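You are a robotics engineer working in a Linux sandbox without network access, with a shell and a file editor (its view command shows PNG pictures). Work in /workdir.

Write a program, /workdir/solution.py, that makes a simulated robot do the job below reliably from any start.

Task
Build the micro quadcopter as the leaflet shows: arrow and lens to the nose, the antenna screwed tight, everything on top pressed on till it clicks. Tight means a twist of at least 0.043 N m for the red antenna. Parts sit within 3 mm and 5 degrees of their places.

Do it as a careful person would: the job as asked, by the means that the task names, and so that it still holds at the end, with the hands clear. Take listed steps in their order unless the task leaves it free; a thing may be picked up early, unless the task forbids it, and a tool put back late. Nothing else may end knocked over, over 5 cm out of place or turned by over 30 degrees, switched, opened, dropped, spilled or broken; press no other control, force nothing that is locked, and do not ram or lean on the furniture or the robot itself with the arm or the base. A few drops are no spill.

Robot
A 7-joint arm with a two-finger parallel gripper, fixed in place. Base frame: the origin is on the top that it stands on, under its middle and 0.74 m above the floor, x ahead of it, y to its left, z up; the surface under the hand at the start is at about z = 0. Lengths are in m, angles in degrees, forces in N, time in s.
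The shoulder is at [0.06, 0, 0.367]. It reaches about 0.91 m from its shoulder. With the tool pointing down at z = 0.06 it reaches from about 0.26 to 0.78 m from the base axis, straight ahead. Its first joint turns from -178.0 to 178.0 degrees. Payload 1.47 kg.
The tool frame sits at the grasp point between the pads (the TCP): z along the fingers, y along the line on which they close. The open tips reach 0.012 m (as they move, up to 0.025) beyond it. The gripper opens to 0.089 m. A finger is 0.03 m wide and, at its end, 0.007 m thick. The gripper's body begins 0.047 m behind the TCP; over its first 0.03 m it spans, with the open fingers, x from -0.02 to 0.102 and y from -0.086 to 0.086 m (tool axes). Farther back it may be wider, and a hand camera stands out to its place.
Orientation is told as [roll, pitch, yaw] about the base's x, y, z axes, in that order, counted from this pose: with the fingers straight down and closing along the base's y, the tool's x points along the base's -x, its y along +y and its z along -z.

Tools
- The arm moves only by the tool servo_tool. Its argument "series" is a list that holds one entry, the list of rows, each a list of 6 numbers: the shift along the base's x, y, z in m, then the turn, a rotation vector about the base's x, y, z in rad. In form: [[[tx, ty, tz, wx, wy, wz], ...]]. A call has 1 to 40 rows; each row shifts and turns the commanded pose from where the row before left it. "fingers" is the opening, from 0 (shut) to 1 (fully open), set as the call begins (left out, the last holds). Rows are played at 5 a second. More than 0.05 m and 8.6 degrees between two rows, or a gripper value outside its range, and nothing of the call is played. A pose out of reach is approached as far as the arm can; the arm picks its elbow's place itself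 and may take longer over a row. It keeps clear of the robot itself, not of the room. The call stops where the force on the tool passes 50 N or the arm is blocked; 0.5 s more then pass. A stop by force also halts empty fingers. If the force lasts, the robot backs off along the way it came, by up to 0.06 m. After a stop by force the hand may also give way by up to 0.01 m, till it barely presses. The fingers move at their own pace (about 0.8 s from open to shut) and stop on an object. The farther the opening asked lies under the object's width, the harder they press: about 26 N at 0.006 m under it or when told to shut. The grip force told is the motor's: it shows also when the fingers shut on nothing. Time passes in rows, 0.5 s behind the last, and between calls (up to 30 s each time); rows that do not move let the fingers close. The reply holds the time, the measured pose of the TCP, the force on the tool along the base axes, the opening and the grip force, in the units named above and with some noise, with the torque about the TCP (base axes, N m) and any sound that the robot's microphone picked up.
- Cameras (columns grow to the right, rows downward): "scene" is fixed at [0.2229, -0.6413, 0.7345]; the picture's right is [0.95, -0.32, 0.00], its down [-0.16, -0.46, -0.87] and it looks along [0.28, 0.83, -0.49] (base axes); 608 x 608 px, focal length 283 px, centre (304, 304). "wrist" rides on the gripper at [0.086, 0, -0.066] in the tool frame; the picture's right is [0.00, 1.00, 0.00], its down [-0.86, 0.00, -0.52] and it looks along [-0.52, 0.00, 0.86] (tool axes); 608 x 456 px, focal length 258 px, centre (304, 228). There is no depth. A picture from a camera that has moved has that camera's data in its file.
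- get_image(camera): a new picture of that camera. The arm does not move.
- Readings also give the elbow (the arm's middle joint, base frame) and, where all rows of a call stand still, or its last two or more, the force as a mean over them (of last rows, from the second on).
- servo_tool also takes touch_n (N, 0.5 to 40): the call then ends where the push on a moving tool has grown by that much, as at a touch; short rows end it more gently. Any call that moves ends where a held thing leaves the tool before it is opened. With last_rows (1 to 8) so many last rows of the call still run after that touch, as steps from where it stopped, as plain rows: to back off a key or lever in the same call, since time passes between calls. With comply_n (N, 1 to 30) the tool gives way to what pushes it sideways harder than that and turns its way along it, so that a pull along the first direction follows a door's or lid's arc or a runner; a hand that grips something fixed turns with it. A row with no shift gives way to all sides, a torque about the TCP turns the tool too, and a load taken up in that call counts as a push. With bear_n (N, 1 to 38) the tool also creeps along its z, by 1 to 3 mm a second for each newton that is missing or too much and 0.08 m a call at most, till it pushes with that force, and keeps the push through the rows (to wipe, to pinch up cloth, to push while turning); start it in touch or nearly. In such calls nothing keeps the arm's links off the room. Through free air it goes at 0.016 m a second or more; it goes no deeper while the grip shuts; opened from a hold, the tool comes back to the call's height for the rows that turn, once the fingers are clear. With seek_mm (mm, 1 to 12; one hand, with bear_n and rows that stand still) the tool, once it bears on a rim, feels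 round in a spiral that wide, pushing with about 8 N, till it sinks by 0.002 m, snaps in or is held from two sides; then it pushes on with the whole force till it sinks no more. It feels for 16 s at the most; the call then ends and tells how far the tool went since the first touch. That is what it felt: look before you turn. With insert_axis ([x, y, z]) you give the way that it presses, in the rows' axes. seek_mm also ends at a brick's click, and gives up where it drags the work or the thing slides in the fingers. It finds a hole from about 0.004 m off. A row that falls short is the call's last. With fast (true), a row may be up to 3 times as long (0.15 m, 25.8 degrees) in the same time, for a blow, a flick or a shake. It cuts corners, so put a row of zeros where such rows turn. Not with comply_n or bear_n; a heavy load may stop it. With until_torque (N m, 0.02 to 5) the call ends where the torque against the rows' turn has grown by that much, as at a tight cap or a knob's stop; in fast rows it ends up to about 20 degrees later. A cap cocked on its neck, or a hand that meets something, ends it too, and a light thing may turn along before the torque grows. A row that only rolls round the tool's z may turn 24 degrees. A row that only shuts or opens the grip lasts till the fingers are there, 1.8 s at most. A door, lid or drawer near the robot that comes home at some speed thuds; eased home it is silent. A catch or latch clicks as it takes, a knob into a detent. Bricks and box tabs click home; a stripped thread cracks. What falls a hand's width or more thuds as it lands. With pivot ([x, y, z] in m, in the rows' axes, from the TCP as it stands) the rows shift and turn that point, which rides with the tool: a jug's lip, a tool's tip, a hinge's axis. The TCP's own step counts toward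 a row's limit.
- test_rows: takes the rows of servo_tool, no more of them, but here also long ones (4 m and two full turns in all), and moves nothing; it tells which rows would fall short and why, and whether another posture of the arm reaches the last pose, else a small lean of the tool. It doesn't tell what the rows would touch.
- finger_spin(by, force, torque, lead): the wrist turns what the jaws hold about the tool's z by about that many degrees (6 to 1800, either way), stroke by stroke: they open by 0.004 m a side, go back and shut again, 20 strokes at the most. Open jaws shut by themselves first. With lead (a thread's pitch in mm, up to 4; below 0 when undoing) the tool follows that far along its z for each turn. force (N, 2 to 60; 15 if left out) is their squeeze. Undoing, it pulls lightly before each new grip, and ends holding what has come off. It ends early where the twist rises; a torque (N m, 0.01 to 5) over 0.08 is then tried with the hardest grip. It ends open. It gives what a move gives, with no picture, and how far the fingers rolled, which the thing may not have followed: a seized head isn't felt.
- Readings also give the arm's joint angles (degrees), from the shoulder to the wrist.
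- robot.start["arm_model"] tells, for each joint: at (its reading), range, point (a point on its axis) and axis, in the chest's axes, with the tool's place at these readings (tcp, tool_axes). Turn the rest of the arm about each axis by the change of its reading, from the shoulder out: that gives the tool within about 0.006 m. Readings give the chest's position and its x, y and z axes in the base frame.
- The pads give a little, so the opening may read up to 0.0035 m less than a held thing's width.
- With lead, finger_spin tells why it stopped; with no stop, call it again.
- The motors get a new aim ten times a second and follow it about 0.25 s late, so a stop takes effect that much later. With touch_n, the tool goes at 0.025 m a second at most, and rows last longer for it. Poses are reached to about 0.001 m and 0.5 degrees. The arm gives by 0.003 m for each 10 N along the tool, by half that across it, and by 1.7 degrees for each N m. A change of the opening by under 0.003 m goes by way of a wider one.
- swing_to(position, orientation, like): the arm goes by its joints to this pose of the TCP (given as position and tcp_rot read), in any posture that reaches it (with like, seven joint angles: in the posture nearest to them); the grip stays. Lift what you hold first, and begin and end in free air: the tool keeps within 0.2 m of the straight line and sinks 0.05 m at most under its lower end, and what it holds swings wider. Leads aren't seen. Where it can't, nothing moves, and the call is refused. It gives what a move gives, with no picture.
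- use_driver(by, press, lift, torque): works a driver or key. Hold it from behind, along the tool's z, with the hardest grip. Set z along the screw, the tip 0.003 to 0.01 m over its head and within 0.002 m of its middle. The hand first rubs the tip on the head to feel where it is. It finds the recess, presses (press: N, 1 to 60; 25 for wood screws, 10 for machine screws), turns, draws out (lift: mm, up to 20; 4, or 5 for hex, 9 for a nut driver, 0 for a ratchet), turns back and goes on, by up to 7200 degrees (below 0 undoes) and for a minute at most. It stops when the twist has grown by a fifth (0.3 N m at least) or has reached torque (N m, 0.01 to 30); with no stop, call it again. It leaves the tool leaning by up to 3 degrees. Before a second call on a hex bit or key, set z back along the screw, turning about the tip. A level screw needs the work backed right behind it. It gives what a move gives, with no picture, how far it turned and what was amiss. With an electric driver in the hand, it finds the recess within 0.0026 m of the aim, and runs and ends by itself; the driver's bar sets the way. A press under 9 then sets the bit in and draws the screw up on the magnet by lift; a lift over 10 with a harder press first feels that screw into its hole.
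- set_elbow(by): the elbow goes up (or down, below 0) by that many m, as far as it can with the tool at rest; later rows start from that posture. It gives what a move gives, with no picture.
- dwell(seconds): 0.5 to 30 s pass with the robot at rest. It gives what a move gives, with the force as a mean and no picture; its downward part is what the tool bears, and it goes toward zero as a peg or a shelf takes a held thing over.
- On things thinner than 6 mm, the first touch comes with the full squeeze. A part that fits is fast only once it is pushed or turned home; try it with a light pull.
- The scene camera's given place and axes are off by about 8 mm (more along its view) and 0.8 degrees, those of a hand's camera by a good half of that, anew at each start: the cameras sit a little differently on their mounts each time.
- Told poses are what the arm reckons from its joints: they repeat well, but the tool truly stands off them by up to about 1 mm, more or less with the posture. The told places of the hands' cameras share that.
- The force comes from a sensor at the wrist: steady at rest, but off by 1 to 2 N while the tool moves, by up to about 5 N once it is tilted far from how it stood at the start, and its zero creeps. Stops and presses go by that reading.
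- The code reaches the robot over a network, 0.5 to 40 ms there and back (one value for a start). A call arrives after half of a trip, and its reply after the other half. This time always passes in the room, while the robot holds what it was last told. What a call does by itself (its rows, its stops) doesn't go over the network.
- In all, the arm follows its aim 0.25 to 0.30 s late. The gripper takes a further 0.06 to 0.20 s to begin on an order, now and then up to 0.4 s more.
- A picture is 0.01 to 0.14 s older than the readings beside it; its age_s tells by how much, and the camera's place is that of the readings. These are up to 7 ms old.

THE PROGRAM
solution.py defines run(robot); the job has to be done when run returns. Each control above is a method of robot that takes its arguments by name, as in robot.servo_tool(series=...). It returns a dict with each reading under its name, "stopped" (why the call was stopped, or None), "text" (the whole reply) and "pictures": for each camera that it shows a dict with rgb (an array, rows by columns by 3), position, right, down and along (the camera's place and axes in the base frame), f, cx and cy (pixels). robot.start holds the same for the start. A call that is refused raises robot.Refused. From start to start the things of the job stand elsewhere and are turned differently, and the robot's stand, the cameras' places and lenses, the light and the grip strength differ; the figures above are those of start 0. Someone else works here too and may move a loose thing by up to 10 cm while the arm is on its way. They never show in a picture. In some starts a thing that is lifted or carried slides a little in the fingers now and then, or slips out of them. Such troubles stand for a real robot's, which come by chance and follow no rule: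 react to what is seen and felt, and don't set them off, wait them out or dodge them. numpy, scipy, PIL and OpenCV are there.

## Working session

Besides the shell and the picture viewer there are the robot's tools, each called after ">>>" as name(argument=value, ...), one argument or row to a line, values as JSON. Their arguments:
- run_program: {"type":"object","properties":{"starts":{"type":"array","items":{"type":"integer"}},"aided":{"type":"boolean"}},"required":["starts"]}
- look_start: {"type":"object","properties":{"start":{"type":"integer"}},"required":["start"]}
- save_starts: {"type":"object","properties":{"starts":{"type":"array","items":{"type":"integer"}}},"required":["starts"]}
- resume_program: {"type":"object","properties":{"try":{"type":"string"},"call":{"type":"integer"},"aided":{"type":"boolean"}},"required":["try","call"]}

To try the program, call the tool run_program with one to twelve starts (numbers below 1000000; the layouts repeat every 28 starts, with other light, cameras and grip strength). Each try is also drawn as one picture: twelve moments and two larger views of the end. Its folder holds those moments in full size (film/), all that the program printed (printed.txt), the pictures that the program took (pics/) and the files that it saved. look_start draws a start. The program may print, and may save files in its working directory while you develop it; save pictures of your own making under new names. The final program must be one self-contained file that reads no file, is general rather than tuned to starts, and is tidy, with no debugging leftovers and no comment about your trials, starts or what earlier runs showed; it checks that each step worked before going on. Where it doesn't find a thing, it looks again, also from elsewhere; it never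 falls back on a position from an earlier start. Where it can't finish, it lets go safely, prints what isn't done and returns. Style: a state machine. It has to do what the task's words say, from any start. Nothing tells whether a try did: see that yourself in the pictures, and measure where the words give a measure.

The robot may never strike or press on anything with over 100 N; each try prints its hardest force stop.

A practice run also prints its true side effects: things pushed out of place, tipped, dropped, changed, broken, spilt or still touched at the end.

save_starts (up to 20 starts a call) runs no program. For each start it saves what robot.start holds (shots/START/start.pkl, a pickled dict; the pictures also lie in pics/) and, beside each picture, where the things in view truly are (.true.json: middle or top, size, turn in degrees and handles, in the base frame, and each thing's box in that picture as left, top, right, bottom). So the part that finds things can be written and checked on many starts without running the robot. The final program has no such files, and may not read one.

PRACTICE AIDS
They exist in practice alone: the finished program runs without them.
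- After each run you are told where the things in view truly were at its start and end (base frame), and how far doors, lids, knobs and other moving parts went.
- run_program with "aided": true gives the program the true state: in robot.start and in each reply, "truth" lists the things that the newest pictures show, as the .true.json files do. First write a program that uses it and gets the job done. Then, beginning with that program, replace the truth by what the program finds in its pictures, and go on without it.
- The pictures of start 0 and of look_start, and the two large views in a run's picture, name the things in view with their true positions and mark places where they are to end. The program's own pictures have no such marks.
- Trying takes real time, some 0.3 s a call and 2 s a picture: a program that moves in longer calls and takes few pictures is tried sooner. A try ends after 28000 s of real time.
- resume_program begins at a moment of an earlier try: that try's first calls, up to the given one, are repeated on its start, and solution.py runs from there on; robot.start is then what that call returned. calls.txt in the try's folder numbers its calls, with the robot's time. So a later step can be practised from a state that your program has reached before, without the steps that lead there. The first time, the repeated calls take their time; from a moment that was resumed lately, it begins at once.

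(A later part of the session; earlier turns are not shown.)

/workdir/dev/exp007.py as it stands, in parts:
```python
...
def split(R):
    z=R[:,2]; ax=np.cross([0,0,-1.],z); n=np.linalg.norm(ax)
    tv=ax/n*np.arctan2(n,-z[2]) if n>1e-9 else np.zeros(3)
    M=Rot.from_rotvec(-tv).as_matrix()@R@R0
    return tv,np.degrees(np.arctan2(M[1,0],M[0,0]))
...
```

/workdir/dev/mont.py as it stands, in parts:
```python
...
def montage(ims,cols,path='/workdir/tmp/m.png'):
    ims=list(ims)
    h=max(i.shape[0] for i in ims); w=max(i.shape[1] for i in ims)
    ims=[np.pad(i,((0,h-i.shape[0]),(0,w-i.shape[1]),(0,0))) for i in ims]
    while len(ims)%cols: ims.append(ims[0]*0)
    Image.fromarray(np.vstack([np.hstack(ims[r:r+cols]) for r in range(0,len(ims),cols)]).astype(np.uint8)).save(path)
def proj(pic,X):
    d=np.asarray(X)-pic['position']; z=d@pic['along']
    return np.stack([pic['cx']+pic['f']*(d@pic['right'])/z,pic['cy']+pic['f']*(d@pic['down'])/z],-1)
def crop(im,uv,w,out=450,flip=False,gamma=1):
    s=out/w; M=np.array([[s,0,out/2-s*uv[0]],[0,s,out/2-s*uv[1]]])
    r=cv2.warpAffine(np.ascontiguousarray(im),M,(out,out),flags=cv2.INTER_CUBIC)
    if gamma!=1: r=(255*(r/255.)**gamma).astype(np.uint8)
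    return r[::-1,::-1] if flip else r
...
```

>>> run_program(
  starts=[17,25,2,4,10,19,27,1],
  aided=true,
)

```text
start 17: the program ran to its end; ended at 70 s after 67 calls; force stops 0; side effects: none; picture: runs/009_start17/film.png
truly, at the start (base frame, m): green flight controller middle [0.65, 0.288, 0.025], turned -18.0 degrees; blue camera middle [0.207, 0.366, 0.028], turned 122.0 degrees; yellow cover middle [0.518, 0.114, 0.024], turned -21.0 degrees; slim purple battery middle [0.701, 0.114, 0.009], turned 117.0 degrees; red antenna middle [0.611, 0.389, 0.048], turned 140.0 degrees; white duct middle [0.425, 0.097, 0.011], turned 5.0 degrees; white duct middle [0.305, 0.317, 0.029], turned -45.0 degrees; white duct middle [0.185, 0.305, 0.029], turned 0.0 degrees; white duct middle [0.332, 0.106, 0.011], turned -118.0 degrees; orange propeller middle [0.745, 0.217, 0.007], turned 3.0 degrees; orange propeller middle [0.615, 0.119, 0.007], turned -2.0 degrees; green propeller middle [0.443, 0.382, 0.025], turned 124.0 degrees; green propeller middle [0.666, 0.396, 0.025], turned -98.0 degrees
truly, at the end (base frame, m): green flight controller middle [0.65, 0.288, 0.025], turned -18.0 degrees; yellow cover middle [0.518, 0.114, 0.024], turned -21.0 degrees; slim purple battery middle [0.701, 0.114, 0.009], turned 117.0 degrees; red antenna middle [0.611, 0.389, 0.048], turned 140.0 degrees; white duct middle [0.425, 0.097, 0.011], turned 5.0 degrees; white duct middle [0.332, 0.106, 0.011], turned -118.0 degrees; orange propeller middle [0.745, 0.217, 0.007], turned 3.0 degrees; orange propeller middle [0.615, 0.119, 0.007], turned -2.0 degrees; green propeller middle [0.443, 0.382, 0.025], turned 124.0 degrees; green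 propeller middle [0.666, 0.396, 0.025], turned -98.0 degrees; carbon frame middle [0.425, 0.28, 0.042], turned 0.0 degrees; blue jig board middle [0.425, 0.28, 0.017], turned 0.0 degrees; quadcopter leaflet middle [0.367, 0.547, 0.133], turned -4.0 degrees
clock 69.9 real 94.61591529846191

start 25: the program ran to its end; ended at 73 s after 70 calls; force stops 0; side effects: none; picture: runs/009_start25/film.png
truly, at the start (base frame, m): green flight controller middle [0.288, -0.705, 0.007], turned -79.0 degrees; blue camera middle [0.345, -0.223, 0.028], turned 125.0 degrees; yellow cover middle [0.112, -0.466, 0.013], turned 128.0 degrees; slim purple battery middle [0.236, -0.612, 0.028], turned -80.0 degrees; red antenna middle [0.324, -0.138, 0.048], turned -41.0 degrees; white duct middle [0.205, -0.135, 0.029], turned -90.0 degrees; white duct middle [0.115, -0.353, 0.02], turned -126.0 degrees; white duct middle [0.224, -0.228, 0.029], turned -35.0 degrees; white duct middle [0.093, -0.21, 0.011], turned -79.0 degrees; orange propeller middle [0.137, -0.682, 0.007], turned -155.0 degrees; orange propeller middle [0.087, -0.621, 0.007], turned -109.0 degrees; green propeller middle [0.338, -0.719, 0.007], turned 157.0 degrees; green propeller middle [0.393, -0.43, 0.025], turned 121.0 degrees
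truly, at the end (base frame, m): green flight controller middle [0.288, -0.705, 0.007], turned -79.0 degrees; blue camera middle [0.345, -0.223, 0.028], turned 125.0 degrees; yellow cover middle [0.112, -0.466, 0.013], turned 128.0 degrees; slim purple battery middle [0.236, -0.612, 0.028], turned -80.0 degrees; red antenna middle [0.324, -0.138, 0.048], turned -41.0 degrees; white duct middle [0.115, -0.353, 0.02], turned -126.0 degrees; white duct middle [0.093, -0.21, 0.011], turned -79.0 degrees; orange propeller middle [0.137, -0.682, 0.007], turned -155.0 degrees; orange propeller middle [0.087, -0.621, 0.007], turned -109.0 degrees; green propeller middle [0.338, -0.719, 0.007], turned 157.0 degrees; green propeller middle [0.393, -0.43, 0.025], turned 121.0 degrees; carbon frame middle [0.28, -0.375, 0.042], turned -90.0 degrees; blue jig board middle [0.28, -0.375, 0.017], turned -90.0 degrees; quadcopter leaflet middle [0.545, -0.402, 0.133], turned -89.0 degrees
clock 72.5 real 104.15400910377502

start 2: the program ran to its end; ended at 71 s after 71 calls; force stops 0; side effects: none; picture: runs/009_start2/film.png
truly, at the start (base frame, m): green flight controller middle [0.568, 0.11, 0.007], turned 21.0 degrees; blue camera middle [0.476, 0.185, 0.028], turned -116.0 degrees; yellow cover middle [0.509, 0.287, 0.031], turned 123.0 degrees; slim purple battery middle [0.607, 0.264, 0.028], turned 149.0 degrees; red antenna middle [0.175, 0.16, 0.027], turned -86.0 degrees; white duct middle [0.202, 0.245, 0.029], turned -22.0 degrees; white duct middle [0.266, 0.102, 0.011], turned 90.0 degrees; white duct middle [0.261, 0.381, 0.029], turned -86.0 degrees; orange propeller middle [0.659, 0.313, 0.007], turned -62.0 degrees; orange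 propeller middle [0.271, 0.182, 0.025], turned 15.0 degrees; green propeller middle [0.337, 0.115, 0.007], turned -119.0 degrees; carbon frame middle [0.325, 0.28, 0.042], turned 0.0 degrees; blue jig board middle [0.325, 0.28, 0.017], turned 0.0 degrees
truly, at the end (base frame, m): green flight controller middle [0.568, 0.11, 0.007], turned 21.0 degrees; blue camera middle [0.476, 0.185, 0.028], turned -116.0 degrees; yellow cover middle [0.509, 0.287, 0.031], turned 123.0 degrees; slim purple battery middle [0.607, 0.264, 0.028], turned 149.0 degrees; red antenna middle [0.175, 0.16, 0.027], turned -86.0 degrees; white duct middle [0.202, 0.245, 0.029], turned -22.0 degrees; white duct middle [0.266, 0.102, 0.011], turned 90.0 degrees; white duct middle [0.085, 0.305, 0.029], turned 0.0 degrees; white duct middle [0.261, 0.381, 0.029], turned -86.0 degrees; orange propeller middle [0.659, 0.313, 0.007], turned -62.0 degrees; orange propeller middle [0.271, 0.182, 0.025], turned 15.0 degrees; green propeller middle [0.126, 0.229, 0.025], turned 132.0 degrees; green propeller middle [0.337, 0.115, 0.007], turned -119.0 degrees; carbon frame middle [0.325, 0.28, 0.042], turned 0.0 degrees; blue jig board middle [0.325, 0.28, 0.017], turned 0.0 degrees; quadcopter leaflet middle [0.316, 0.544, 0.133], turned 3.0 degrees
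clock 71.1 real 105.9790768623352

start 4: the program ran to its end; ended at 65 s after 68 calls; force stops 0; side effects: none; picture: runs/009_start4/film.png
truly, at the start (base frame, m): green flight controller middle [0.776, 0.355, 0.007], turned 56.0 degrees; blue camera middle [0.639, 0.323, 0.028], turned -142.0 degrees; yellow cover middle [0.687, 0.436, 0.021], turned -69.0 degrees; slim purple battery middle [0.765, 0.159, 0.01], turned -177.0 degrees; red antenna middle [0.241, 0.236, 0.048], turned 45.0 degrees; white duct middle [0.233, 0.177, 0.029], turned 169.0 degrees; white duct middle [0.528, 0.083, 0.011], turned -60.0 degrees; white duct middle [0.322, 0.11, 0.02], turned 64.0 degrees; white duct middle [0.227, 0.297, 0.029], turned -169.0 degrees; orange propeller middle [0.392, 0.384, 0.025], turned 44.0 degrees; orange propeller middle [0.653, 0.15, 0.025], turned 79.0 degrees; green propeller middle [0.246, 0.102, 0.007], turned -97.0 degrees; green propeller middle [0.44, 0.116, 0.007], turned -69.0 degrees; carbon frame middle [0.425, 0.28, 0.042], turned 0.0 degrees; quadcopter leaflet middle [0.409, 0.535, 0.133], turned 1.0 degrees; blue jig board middle [0.425, 0.28, 0.017], turned 0.0 degrees
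truly, at the end (base frame, m): green flight controller middle [0.776, 0.355, 0.007], turned 56.0 degrees; blue camera middle [0.639, 0.323, 0.028], turned -142.0 degrees; yellow cover middle [0.687, 0.436, 0.021], turned -69.0 degrees; slim purple battery middle [0.765, 0.159, 0.01], turned -177.0 degrees; white duct middle [0.528, 0.083, 0.011], turned -60.0 degrees; white duct middle [0.322, 0.11, 0.02], turned 64.0 degrees; white duct middle [0.227, 0.297, 0.029], turned -169.0 degrees; orange propeller middle [0.653, 0.15, 0.025], turned 79.0 degrees; green propeller middle [0.246, 0.102, 0.007], turned -97.0 degrees; green propeller middle [0.44, 0.116, 0.007], turned -69.0 degrees; carbon frame middle [0.425, 0.28, 0.042], turned 0.0 degrees; blue jig board middle [0.425, 0.28, 0.017], turned 0.0 degrees; quadcopter leaflet middle [0.409, 0.535, 0.133], turned 1.0 degrees
clock 65.1 real 102.01376056671143

start 10: the program ran to its end; ended at 70 s after 71 calls; force stops 0; side effects: none; picture: runs/009_start10/film.png
truly, at the start (base frame, m): green flight controller middle [0.505, 0.131, 0.017], turned 127.0 degrees; blue camera middle [0.692, 0.219, 0.028], turned 27.0 degrees; yellow cover middle [0.679, 0.361, 0.031], turned 52.0 degrees; slim purple battery middle [0.791, 0.156, 0.009], turned 171.0 degrees; red antenna middle [0.169, 0.357, 0.03], turned 179.0 degrees; white duct middle [0.32, 0.344, 0.029], turned -121.0 degrees; white duct middle [0.59, 0.381, 0.029], turned -27.0 degrees; white duct middle [0.235, 0.305, 0.029], turned 0.0 degrees; white duct middle [0.335, 0.121, 0.022], turned 134.0 degrees; orange propeller middle [0.582, 0.115, 0.006], turned 98.0 degrees; orange propeller middle [0.565, 0.261, 0.025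], turned 76.0 degrees; green propeller middle [0.8, 0.252, 0.007], turned -7.0 degrees; green propeller middle [0.708, 0.088, 0.007], turned 129.0 degrees; carbon frame middle [0.475, 0.28, 0.042], turned 0.0 degrees; blue jig board middle [0.475, 0.28, 0.017], turned 0.0 degrees; quadcopter leaflet middle [0.49, 0.553, 0.133], turned -2.0 degrees
truly, at the end (base frame, m): green flight controller middle [0.505, 0.131, 0.017], turned 127.0 degrees; blue camera middle [0.692, 0.219, 0.028], turned 27.0 degrees; yellow cover middle [0.679, 0.361, 0.031], turned 52.0 degrees; slim purple battery middle [0.791, 0.156, 0.009], turned 171.0 degrees; red antenna middle [0.169, 0.357, 0.03], turned 179.0 degrees; white duct middle [0.32, 0.344, 0.029], turned -121.0 degrees; white duct middle [0.59, 0.381, 0.029], turned -27.0 degrees; white duct middle [0.235, 0.305, 0.029], turned 0.0 degrees; white duct middle [0.335, 0.121, 0.022], turned 134.0 degrees; orange propeller middle [0.582, 0.115, 0.006], turned 98.0 degrees; orange propeller middle [0.565, 0.261, 0.025], turned 76.0 degrees; green propeller middle [0.8, 0.252, 0.007], turned -7.0 degrees; green propeller middle [0.708, 0.088, 0.007], turned 129.0 degrees; carbon frame middle [0.475, 0.28, 0.042], turned 0.0 degrees; blue jig board middle [0.475, 0.28, 0.017], turned 0.0 degrees; quadcopter leaflet middle [0.49, 0.553, 0.133], turned -2.0 degrees
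clock 69.8 real 95.1074435710907

start 19: the program ran to its end; ended at 73 s after 71 calls; force stops 0; side effects: none; picture: runs/009_start19/film.png
truly, at the start (base frame, m): green flight controller middle [0.474, 0.129, 0.016], turned 25.0 degrees; blue camera middle [0.683, 0.103, 0.01], turned 60.0 degrees; yellow cover middle [0.741, 0.38, 0.017], turned -152.0 degrees; slim purple battery middle [0.525, 0.196, 0.028], turned 16.0 degrees; red antenna middle [0.169, 0.331, 0.048], turned 75.0 degrees; white duct middle [0.185, 0.205, 0.029], turned 0.0 degrees; white duct middle [0.272, 0.172, 0.029], turned -90.0 degrees; white duct middle [0.296, 0.328, 0.029], turned 96.0 degrees; white duct middle [0.618, 0.373, 0.029], turned -1.0 degrees; orange propeller middle [0.249, 0.251, 0.025], turned 98.0 degrees; orange propeller middle [0.534, 0.126, 0.015], turned 80.0 degrees; green propeller middle [0.556, 0.378, 0.025], turned -76.0 degrees; green propeller middle [0.375, 0.171, 0.025], turned -143.0 degrees; carbon frame middle [0.425, 0.28, 0.042], turned 0.0 degrees; quadcopter leaflet middle [0.404, 0.552, 0.133], turned -2.0 degrees; blue jig board middle [0.425, 0.28, 0.017], turned 0.0 degrees
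truly, at the end (base frame, m): green flight controller middle [0.474, 0.129, 0.016], turned 25.0 degrees; blue camera middle [0.683, 0.103, 0.01], turned 60.0 degrees; yellow cover middle [0.741, 0.38, 0.017], turned -152.0 degrees; slim purple battery middle [0.525, 0.196, 0.028], turned 16.0 degrees; red antenna middle [0.169, 0.331, 0.048], turned 75.0 degrees; white duct middle [0.185, 0.205, 0.029], turned 0.0 degrees; white duct middle [0.272, 0.172, 0.029], turned -90.0 degrees; white duct middle [0.296, 0.328, 0.029], turned 96.0 degrees; white duct middle [0.618, 0.373, 0.029], turned -1.0 degrees; orange propeller middle [0.249, 0.251, 0.025], turned 98.0 degrees; orange propeller middle [0.534, 0.126, 0.015], turned 80.0 degrees; green propeller middle [0.556, 0.378, 0.025], turned -76.0 degrees; green propeller middle [0.375, 0.171, 0.025], turned -143.0 degrees; carbon frame middle [0.425, 0.28, 0.042], turned 0.0 degrees; blue jig board middle [0.425, 0.28, 0.017], turned 0.0 degrees; quadcopter leaflet middle [0.404, 0.552, 0.133], turned -2.0 degrees
clock 72.5 real 107.74220585823059

start 27: the program ran to its end; ended at 75 s after 71 calls; force stops 0; side effects: none; picture: runs/009_start27/film.png
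truly, at the start (base frame, m): green flight controller middle [0.361, 0.392, 0.025], turned 143.0 degrees; blue camera middle [0.709, 0.207, 0.01], turned 59.0 degrees; yellow cover middle [0.58, 0.137, 0.027], turned 14.0 degrees; slim purple battery middle [0.544, 0.234, 0.028], turned -22.0 degrees; red antenna middle [0.182, 0.202, 0.048], turned -61.0 degrees; white duct middle [0.23, 0.085, 0.011], turned 140.0 degrees; white duct middle [0.508, 0.11, 0.011], turned -85.0 degrees; white duct middle [0.075, 0.364, 0.025], turned -58.0 degrees; white duct middle [0.486, 0.347, 0.029], turned 109.0 degrees; orange propeller middle [0.229, 0.274, 0.025], turned 2.0 degrees; orange propeller middle [0.471, 0.107, 0.006], turned 74.0 degrees; green propeller middle [0.415, 0.188, 0.025], turned 133.0 degrees; green propeller middle [0.683, 0.264, 0.007], turned -63.0 degrees; carbon frame middle [0.375, 0.28, 0.042], turned 0.0 degrees; blue jig board middle [0.375, 0.28, 0.017], turned 0.0 degrees; quadcopter leaflet middle [0.367, 0.55, 0.133], turned -4.0 degrees
truly, at the end (base frame, m): green flight controller middle [0.361, 0.392, 0.025], turned 143.0 degrees; blue camera middle [0.709, 0.207, 0.01], turned 59.0 degrees; yellow cover middle [0.58, 0.137, 0.027], turned 14.0 degrees; slim purple battery middle [0.544, 0.234, 0.028], turned -22.0 degrees; red antenna middle [0.182, 0.202, 0.048], turned -61.0 degrees; white duct middle [0.23, 0.085, 0.011], turned 140.0 degrees; white duct middle [0.508, 0.11, 0.011], turned -85.0 degrees; white duct middle [0.486, 0.347, 0.029], turned 109.0 degrees; orange propeller middle [0.229, 0.274, 0.025], turned 2.0 degrees; orange propeller middle [0.471, 0.107, 0.006], turned 74.0 degrees; green propeller middle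 [0.415, 0.188, 0.025], turned 133.0 degrees; green propeller middle [0.683, 0.264, 0.007], turned -63.0 degrees; carbon frame middle [0.375, 0.28, 0.042], turned 0.0 degrees; blue jig board middle [0.375, 0.28, 0.017], turned 0.0 degrees
clock 74.6 real 102.01521587371826

start 1: the program ran to its end; ended at 69 s after 70 calls; force stops 0; side effects: none; picture: runs/009_start1/film.png
truly, at the start (base frame, m): green flight controller middle [0.632, 0.305, 0.025], turned 153.0 degrees; blue camera middle [0.378, 0.188, 0.028], turned 94.0 degrees; yellow cover middle [0.758, 0.302, 0.013], turned -72.0 degrees; slim purple battery middle [0.616, 0.229, 0.028], turned 62.0 degrees; red antenna middle [0.531, 0.313, 0.048], turned -50.0 degrees; white duct middle [0.241, 0.124, 0.023], turned 10.0 degrees; white duct middle [0.303, 0.225, 0.029], turned -29.0 degrees; white duct middle [0.148, 0.345, 0.029], turned -93.0 degrees; white duct middle [0.285, 0.305, 0.029], turned 0.0 degrees; orange propeller middle [0.539, 0.378, 0.025], turned 42.0 degrees; orange propeller middle [0.479, 0.379, 0.025], turned -23.0 degrees; green propeller middle [0.635, 0.123, 0.007], turned -144.0 degrees; green propeller middle [0.46, 0.133, 0.02], turned -91.0 degrees; carbon frame middle [0.425, 0.28, 0.042], turned 0.0 degrees; blue jig board middle [0.425, 0.28, 0.017], turned 0.0 degrees
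truly, at the end (base frame, m): green flight controller middle [0.632, 0.305, 0.025], turned 153.0 degrees; blue camera middle [0.378, 0.188, 0.028], turned 94.0 degrees; yellow cover middle [0.758, 0.302, 0.013], turned -72.0 degrees; slim purple battery middle [0.616, 0.229, 0.028], turned 62.0 degrees; red antenna middle [0.531, 0.313, 0.048], turned -50.0 degrees; white duct middle [0.241, 0.124, 0.023], turned 10.0 degrees; white duct middle [0.303, 0.225, 0.029], turned -29.0 degrees; white duct middle [0.148, 0.345, 0.029], turned -93.0 degrees; white duct middle [0.285, 0.305, 0.029], turned 0.0 degrees; orange propeller middle [0.539, 0.378, 0.025], turned 42.0 degrees; orange propeller middle [0.479, 0.379, 0.025], turned -23.0 degrees; green propeller middle [0.635, 0.123, 0.007], turned -144.0 degrees; green propeller middle [0.46, 0.133, 0.02], turned -91.0 degrees; carbon frame middle [0.425, 0.28, 0.042], turned 0.0 degrees; blue jig board middle [0.425, 0.28, 0.017], turned 0.0 degrees; quadcopter leaflet middle [0.437, 0.565, 0.133], turned 1.0 degrees
clock 69.1 real 96.23624777793884
```

```bash
cd /workdir; cat > dev/data.py <<'E'
import pickle,glob,numpy as np
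RUNS=sorted(glob.glob('/workdir/runs/00[89]_start*/log.pkl'))
def load(f):
    L=pickle.load(open(f,'rb')); start=L[0][1]; things=L[-1][1]
    shots=[(t,r,im['pictures']['wrist']) for t,r,im in L[1:-1]]
    parts={}
    for t,r,p in shots:
        if isinstance(t,tuple): parts.setdefault((t[0],tuple(t[1])),[]).append((r,p))
    tr={(x['name'],tuple(x['centre'])):x for x in things}
    return start,shots,[(tr[k],v) for k,v in parts.items()],things
E
cat > tmp/v9.py <<'E'
import sys; sys.path.insert(0,'dev')
from mont import *; from data import *
ims=[]
for f in RUNS:
    start,shots,parts,things=load(f)
    for t,vs in parts:
        if t['tilt']>1 and 'duct' not in t['name']:
            for r,p in vs:
                im=crop(p['rgb'],proj(p,t['centre']),130,220,True,.8).copy(); cv2.putText(im,f.split('start')[1][:2]+' %d'%t['tilt'],(3,14),0,.5,(255,255,255)); ims.append(im)
montage(ims,8)
E
python tmp/v9.py
```

```text
(no output)
```

View /workdir/tmp/m.png

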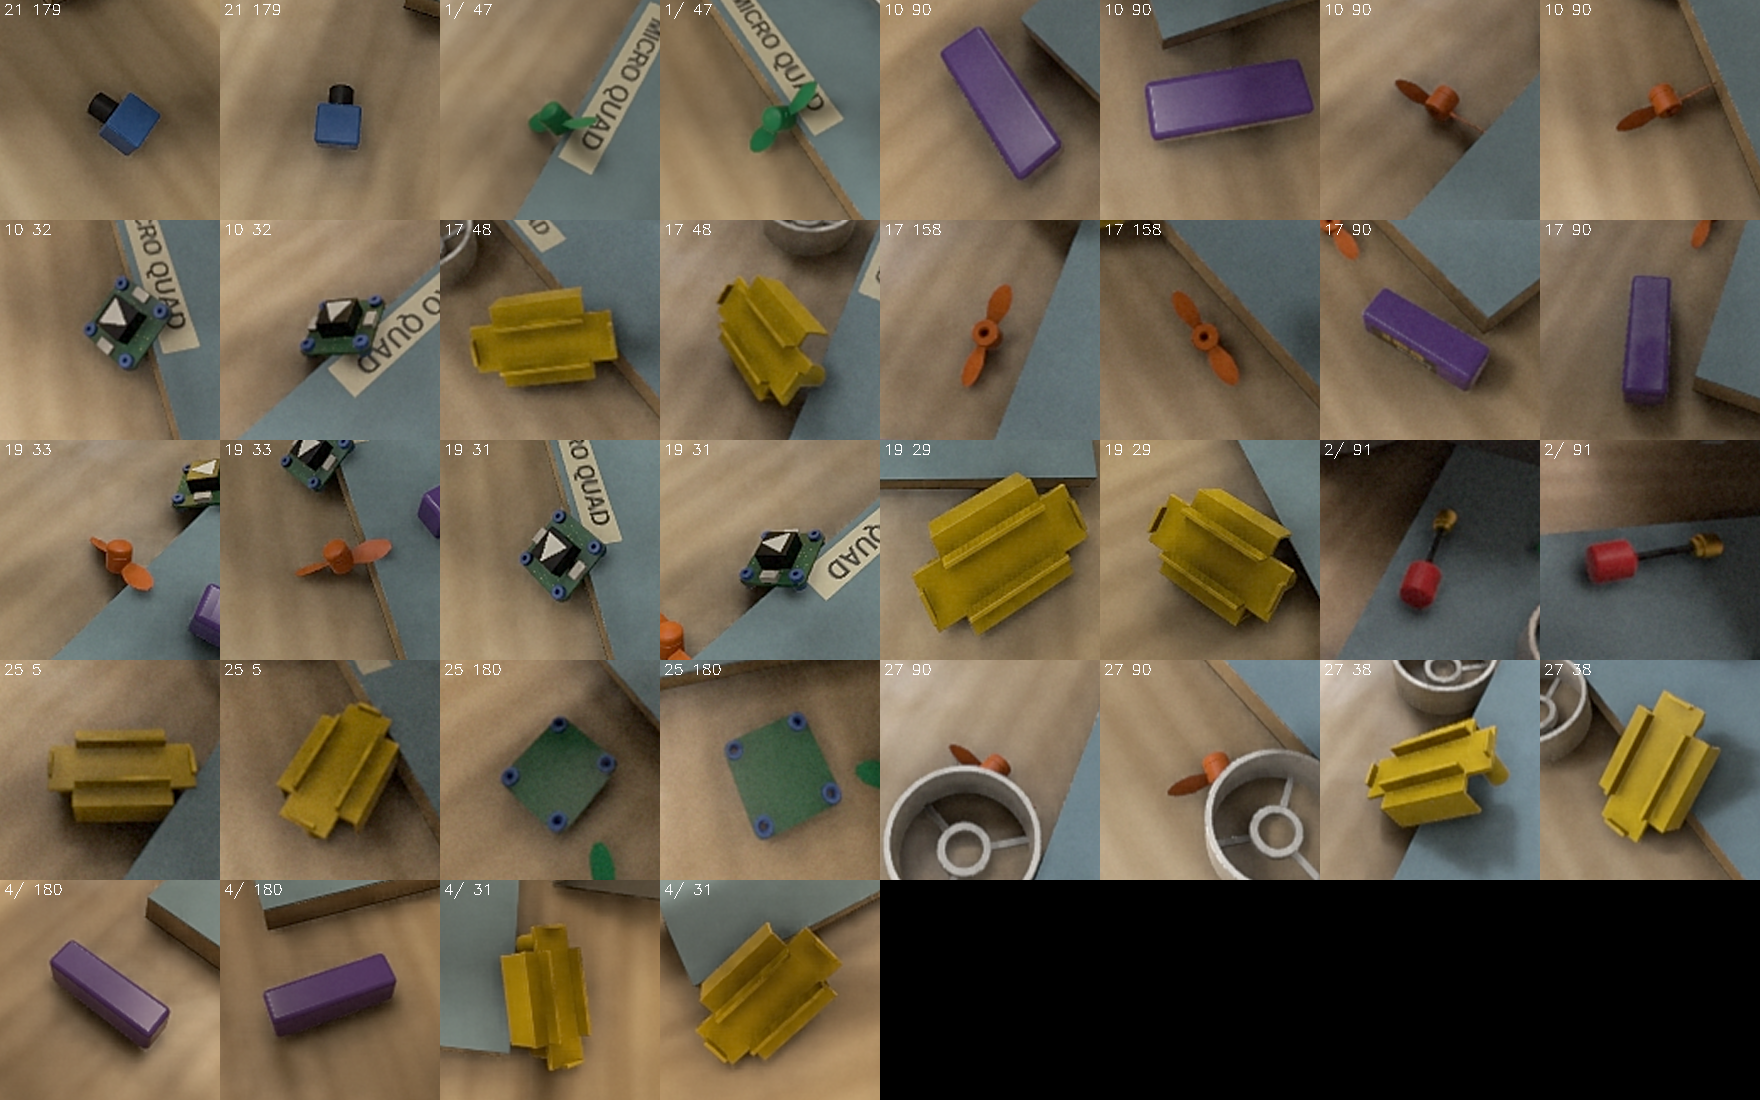

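```bash
cd /workdir; cat > tmp/v9.py <<'E'
import sys; sys.path.insert(0,'dev')
from mont import *; from data import *
ims=[]
for f in RUNS:
    start,shots,parts,things=load(f)
    for t,vs in parts:
        if t['tilt']>1 and ('prop' in t['name'] or 'ant' in t['name']) or ('camera' in t['name'] and len(ims)<8):
            for r,p in vs:
                im=crop(p['rgb'],proj(p,t['centre']),80,380,True,.7).copy(); ims.append(im)
montage(ims[:20],5)
E
python tmp/v9.py
```

```text
(no output)
```

View /workdir/tmp/m.png

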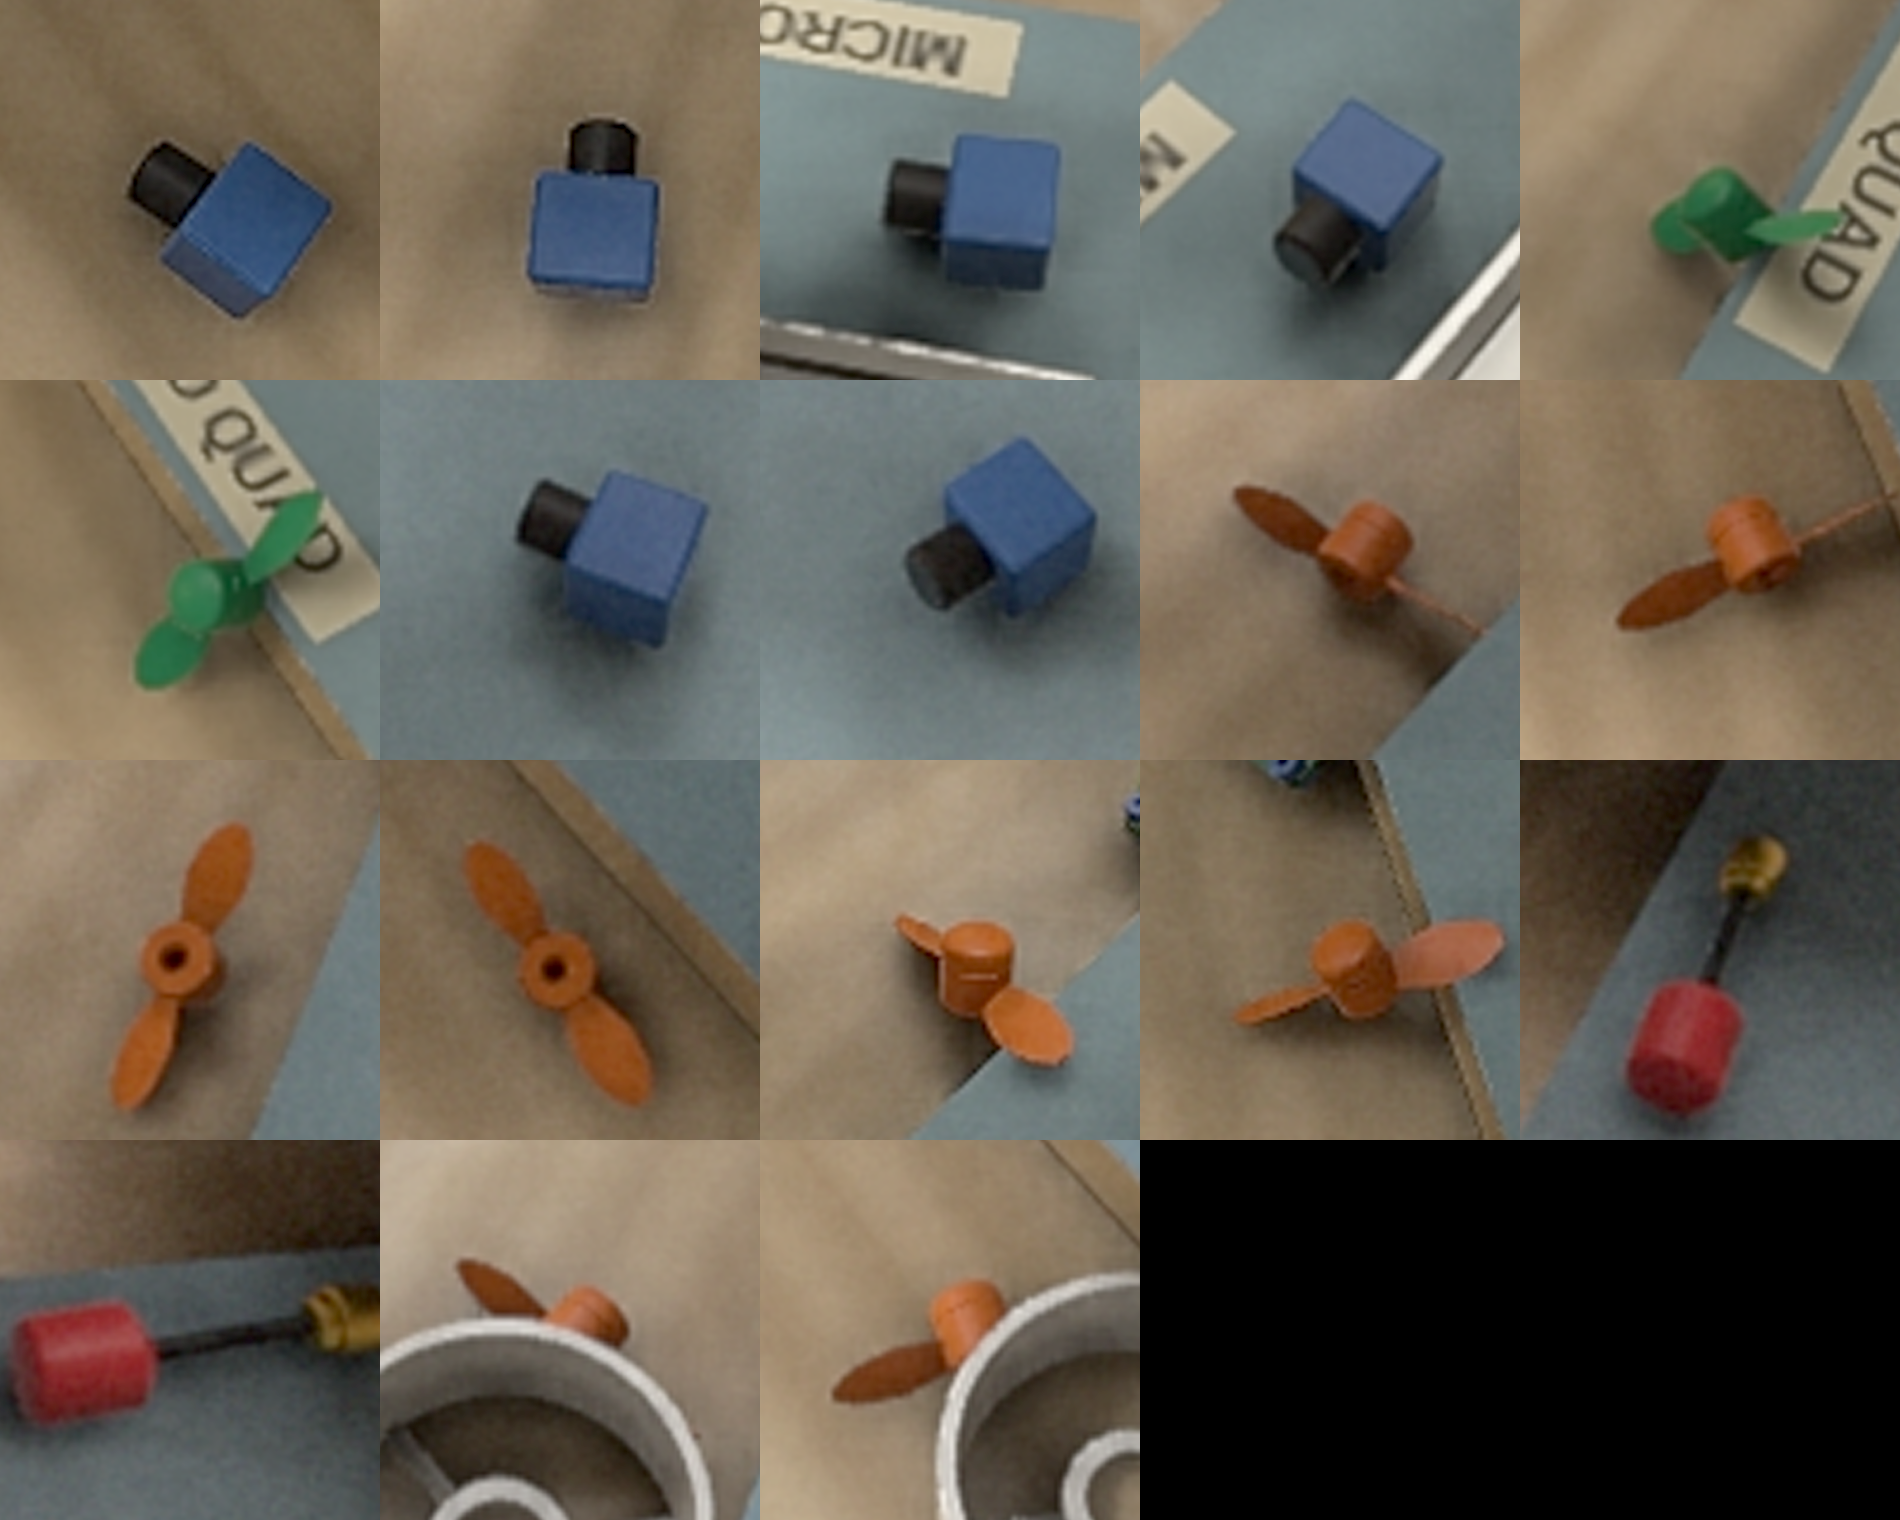

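```bash
cd /workdir; cat > tmp/col.py <<'E'
import sys; sys.path.insert(0,'dev')
from mont import *; from data import *
import matplotlib
E
python tmp/col.py 2>&1 | tail -1; cat > tmp/col.py <<'E'
import sys; sys.path.insert(0,'dev')
from mont import *; from data import *
def chroma(rgb):
    rgb=rgb.astype(np.float32); m=rgb.max(-1)+10
    return np.stack([(rgb[...,0]-(rgb[...,1]+rgb[...,2])/2)/m,.866*(rgb[...,1]-rgb[...,2])/m],-1)
ims=[]
for f in RUNS:
    start,shots,parts,things=load(f)
    im=np.zeros((500,500,3),np.uint8)
    for t,vs in parts:
        for r,p in vs:
            u,v=proj(p,t['centre']).astype(int); c=cv2.GaussianBlur(p['rgb'],(0,0),.8)[max(v-45,0):v+45,max(u-45,0):u+45].reshape(-1,3)
            c=c[c.max(1)>25]
            q=(chroma(c)*[250,-250]+250).astype(int); im[q[:,1],q[:,0]]=255*(c/255)**.6
    for r in (62,125,187,250): cv2.circle(im,(250,250),r,(80,80,80))
    cv2.line(im,(0,250),(500,250),(80,80,80)); cv2.line(im,(250,0),(250,500),(80,80,80))
    ims.append(im)
montage(ims,3)
E
python tmp/col.py
```

```text
ModuleNotFoundError: No module named 'matplotlib'
```

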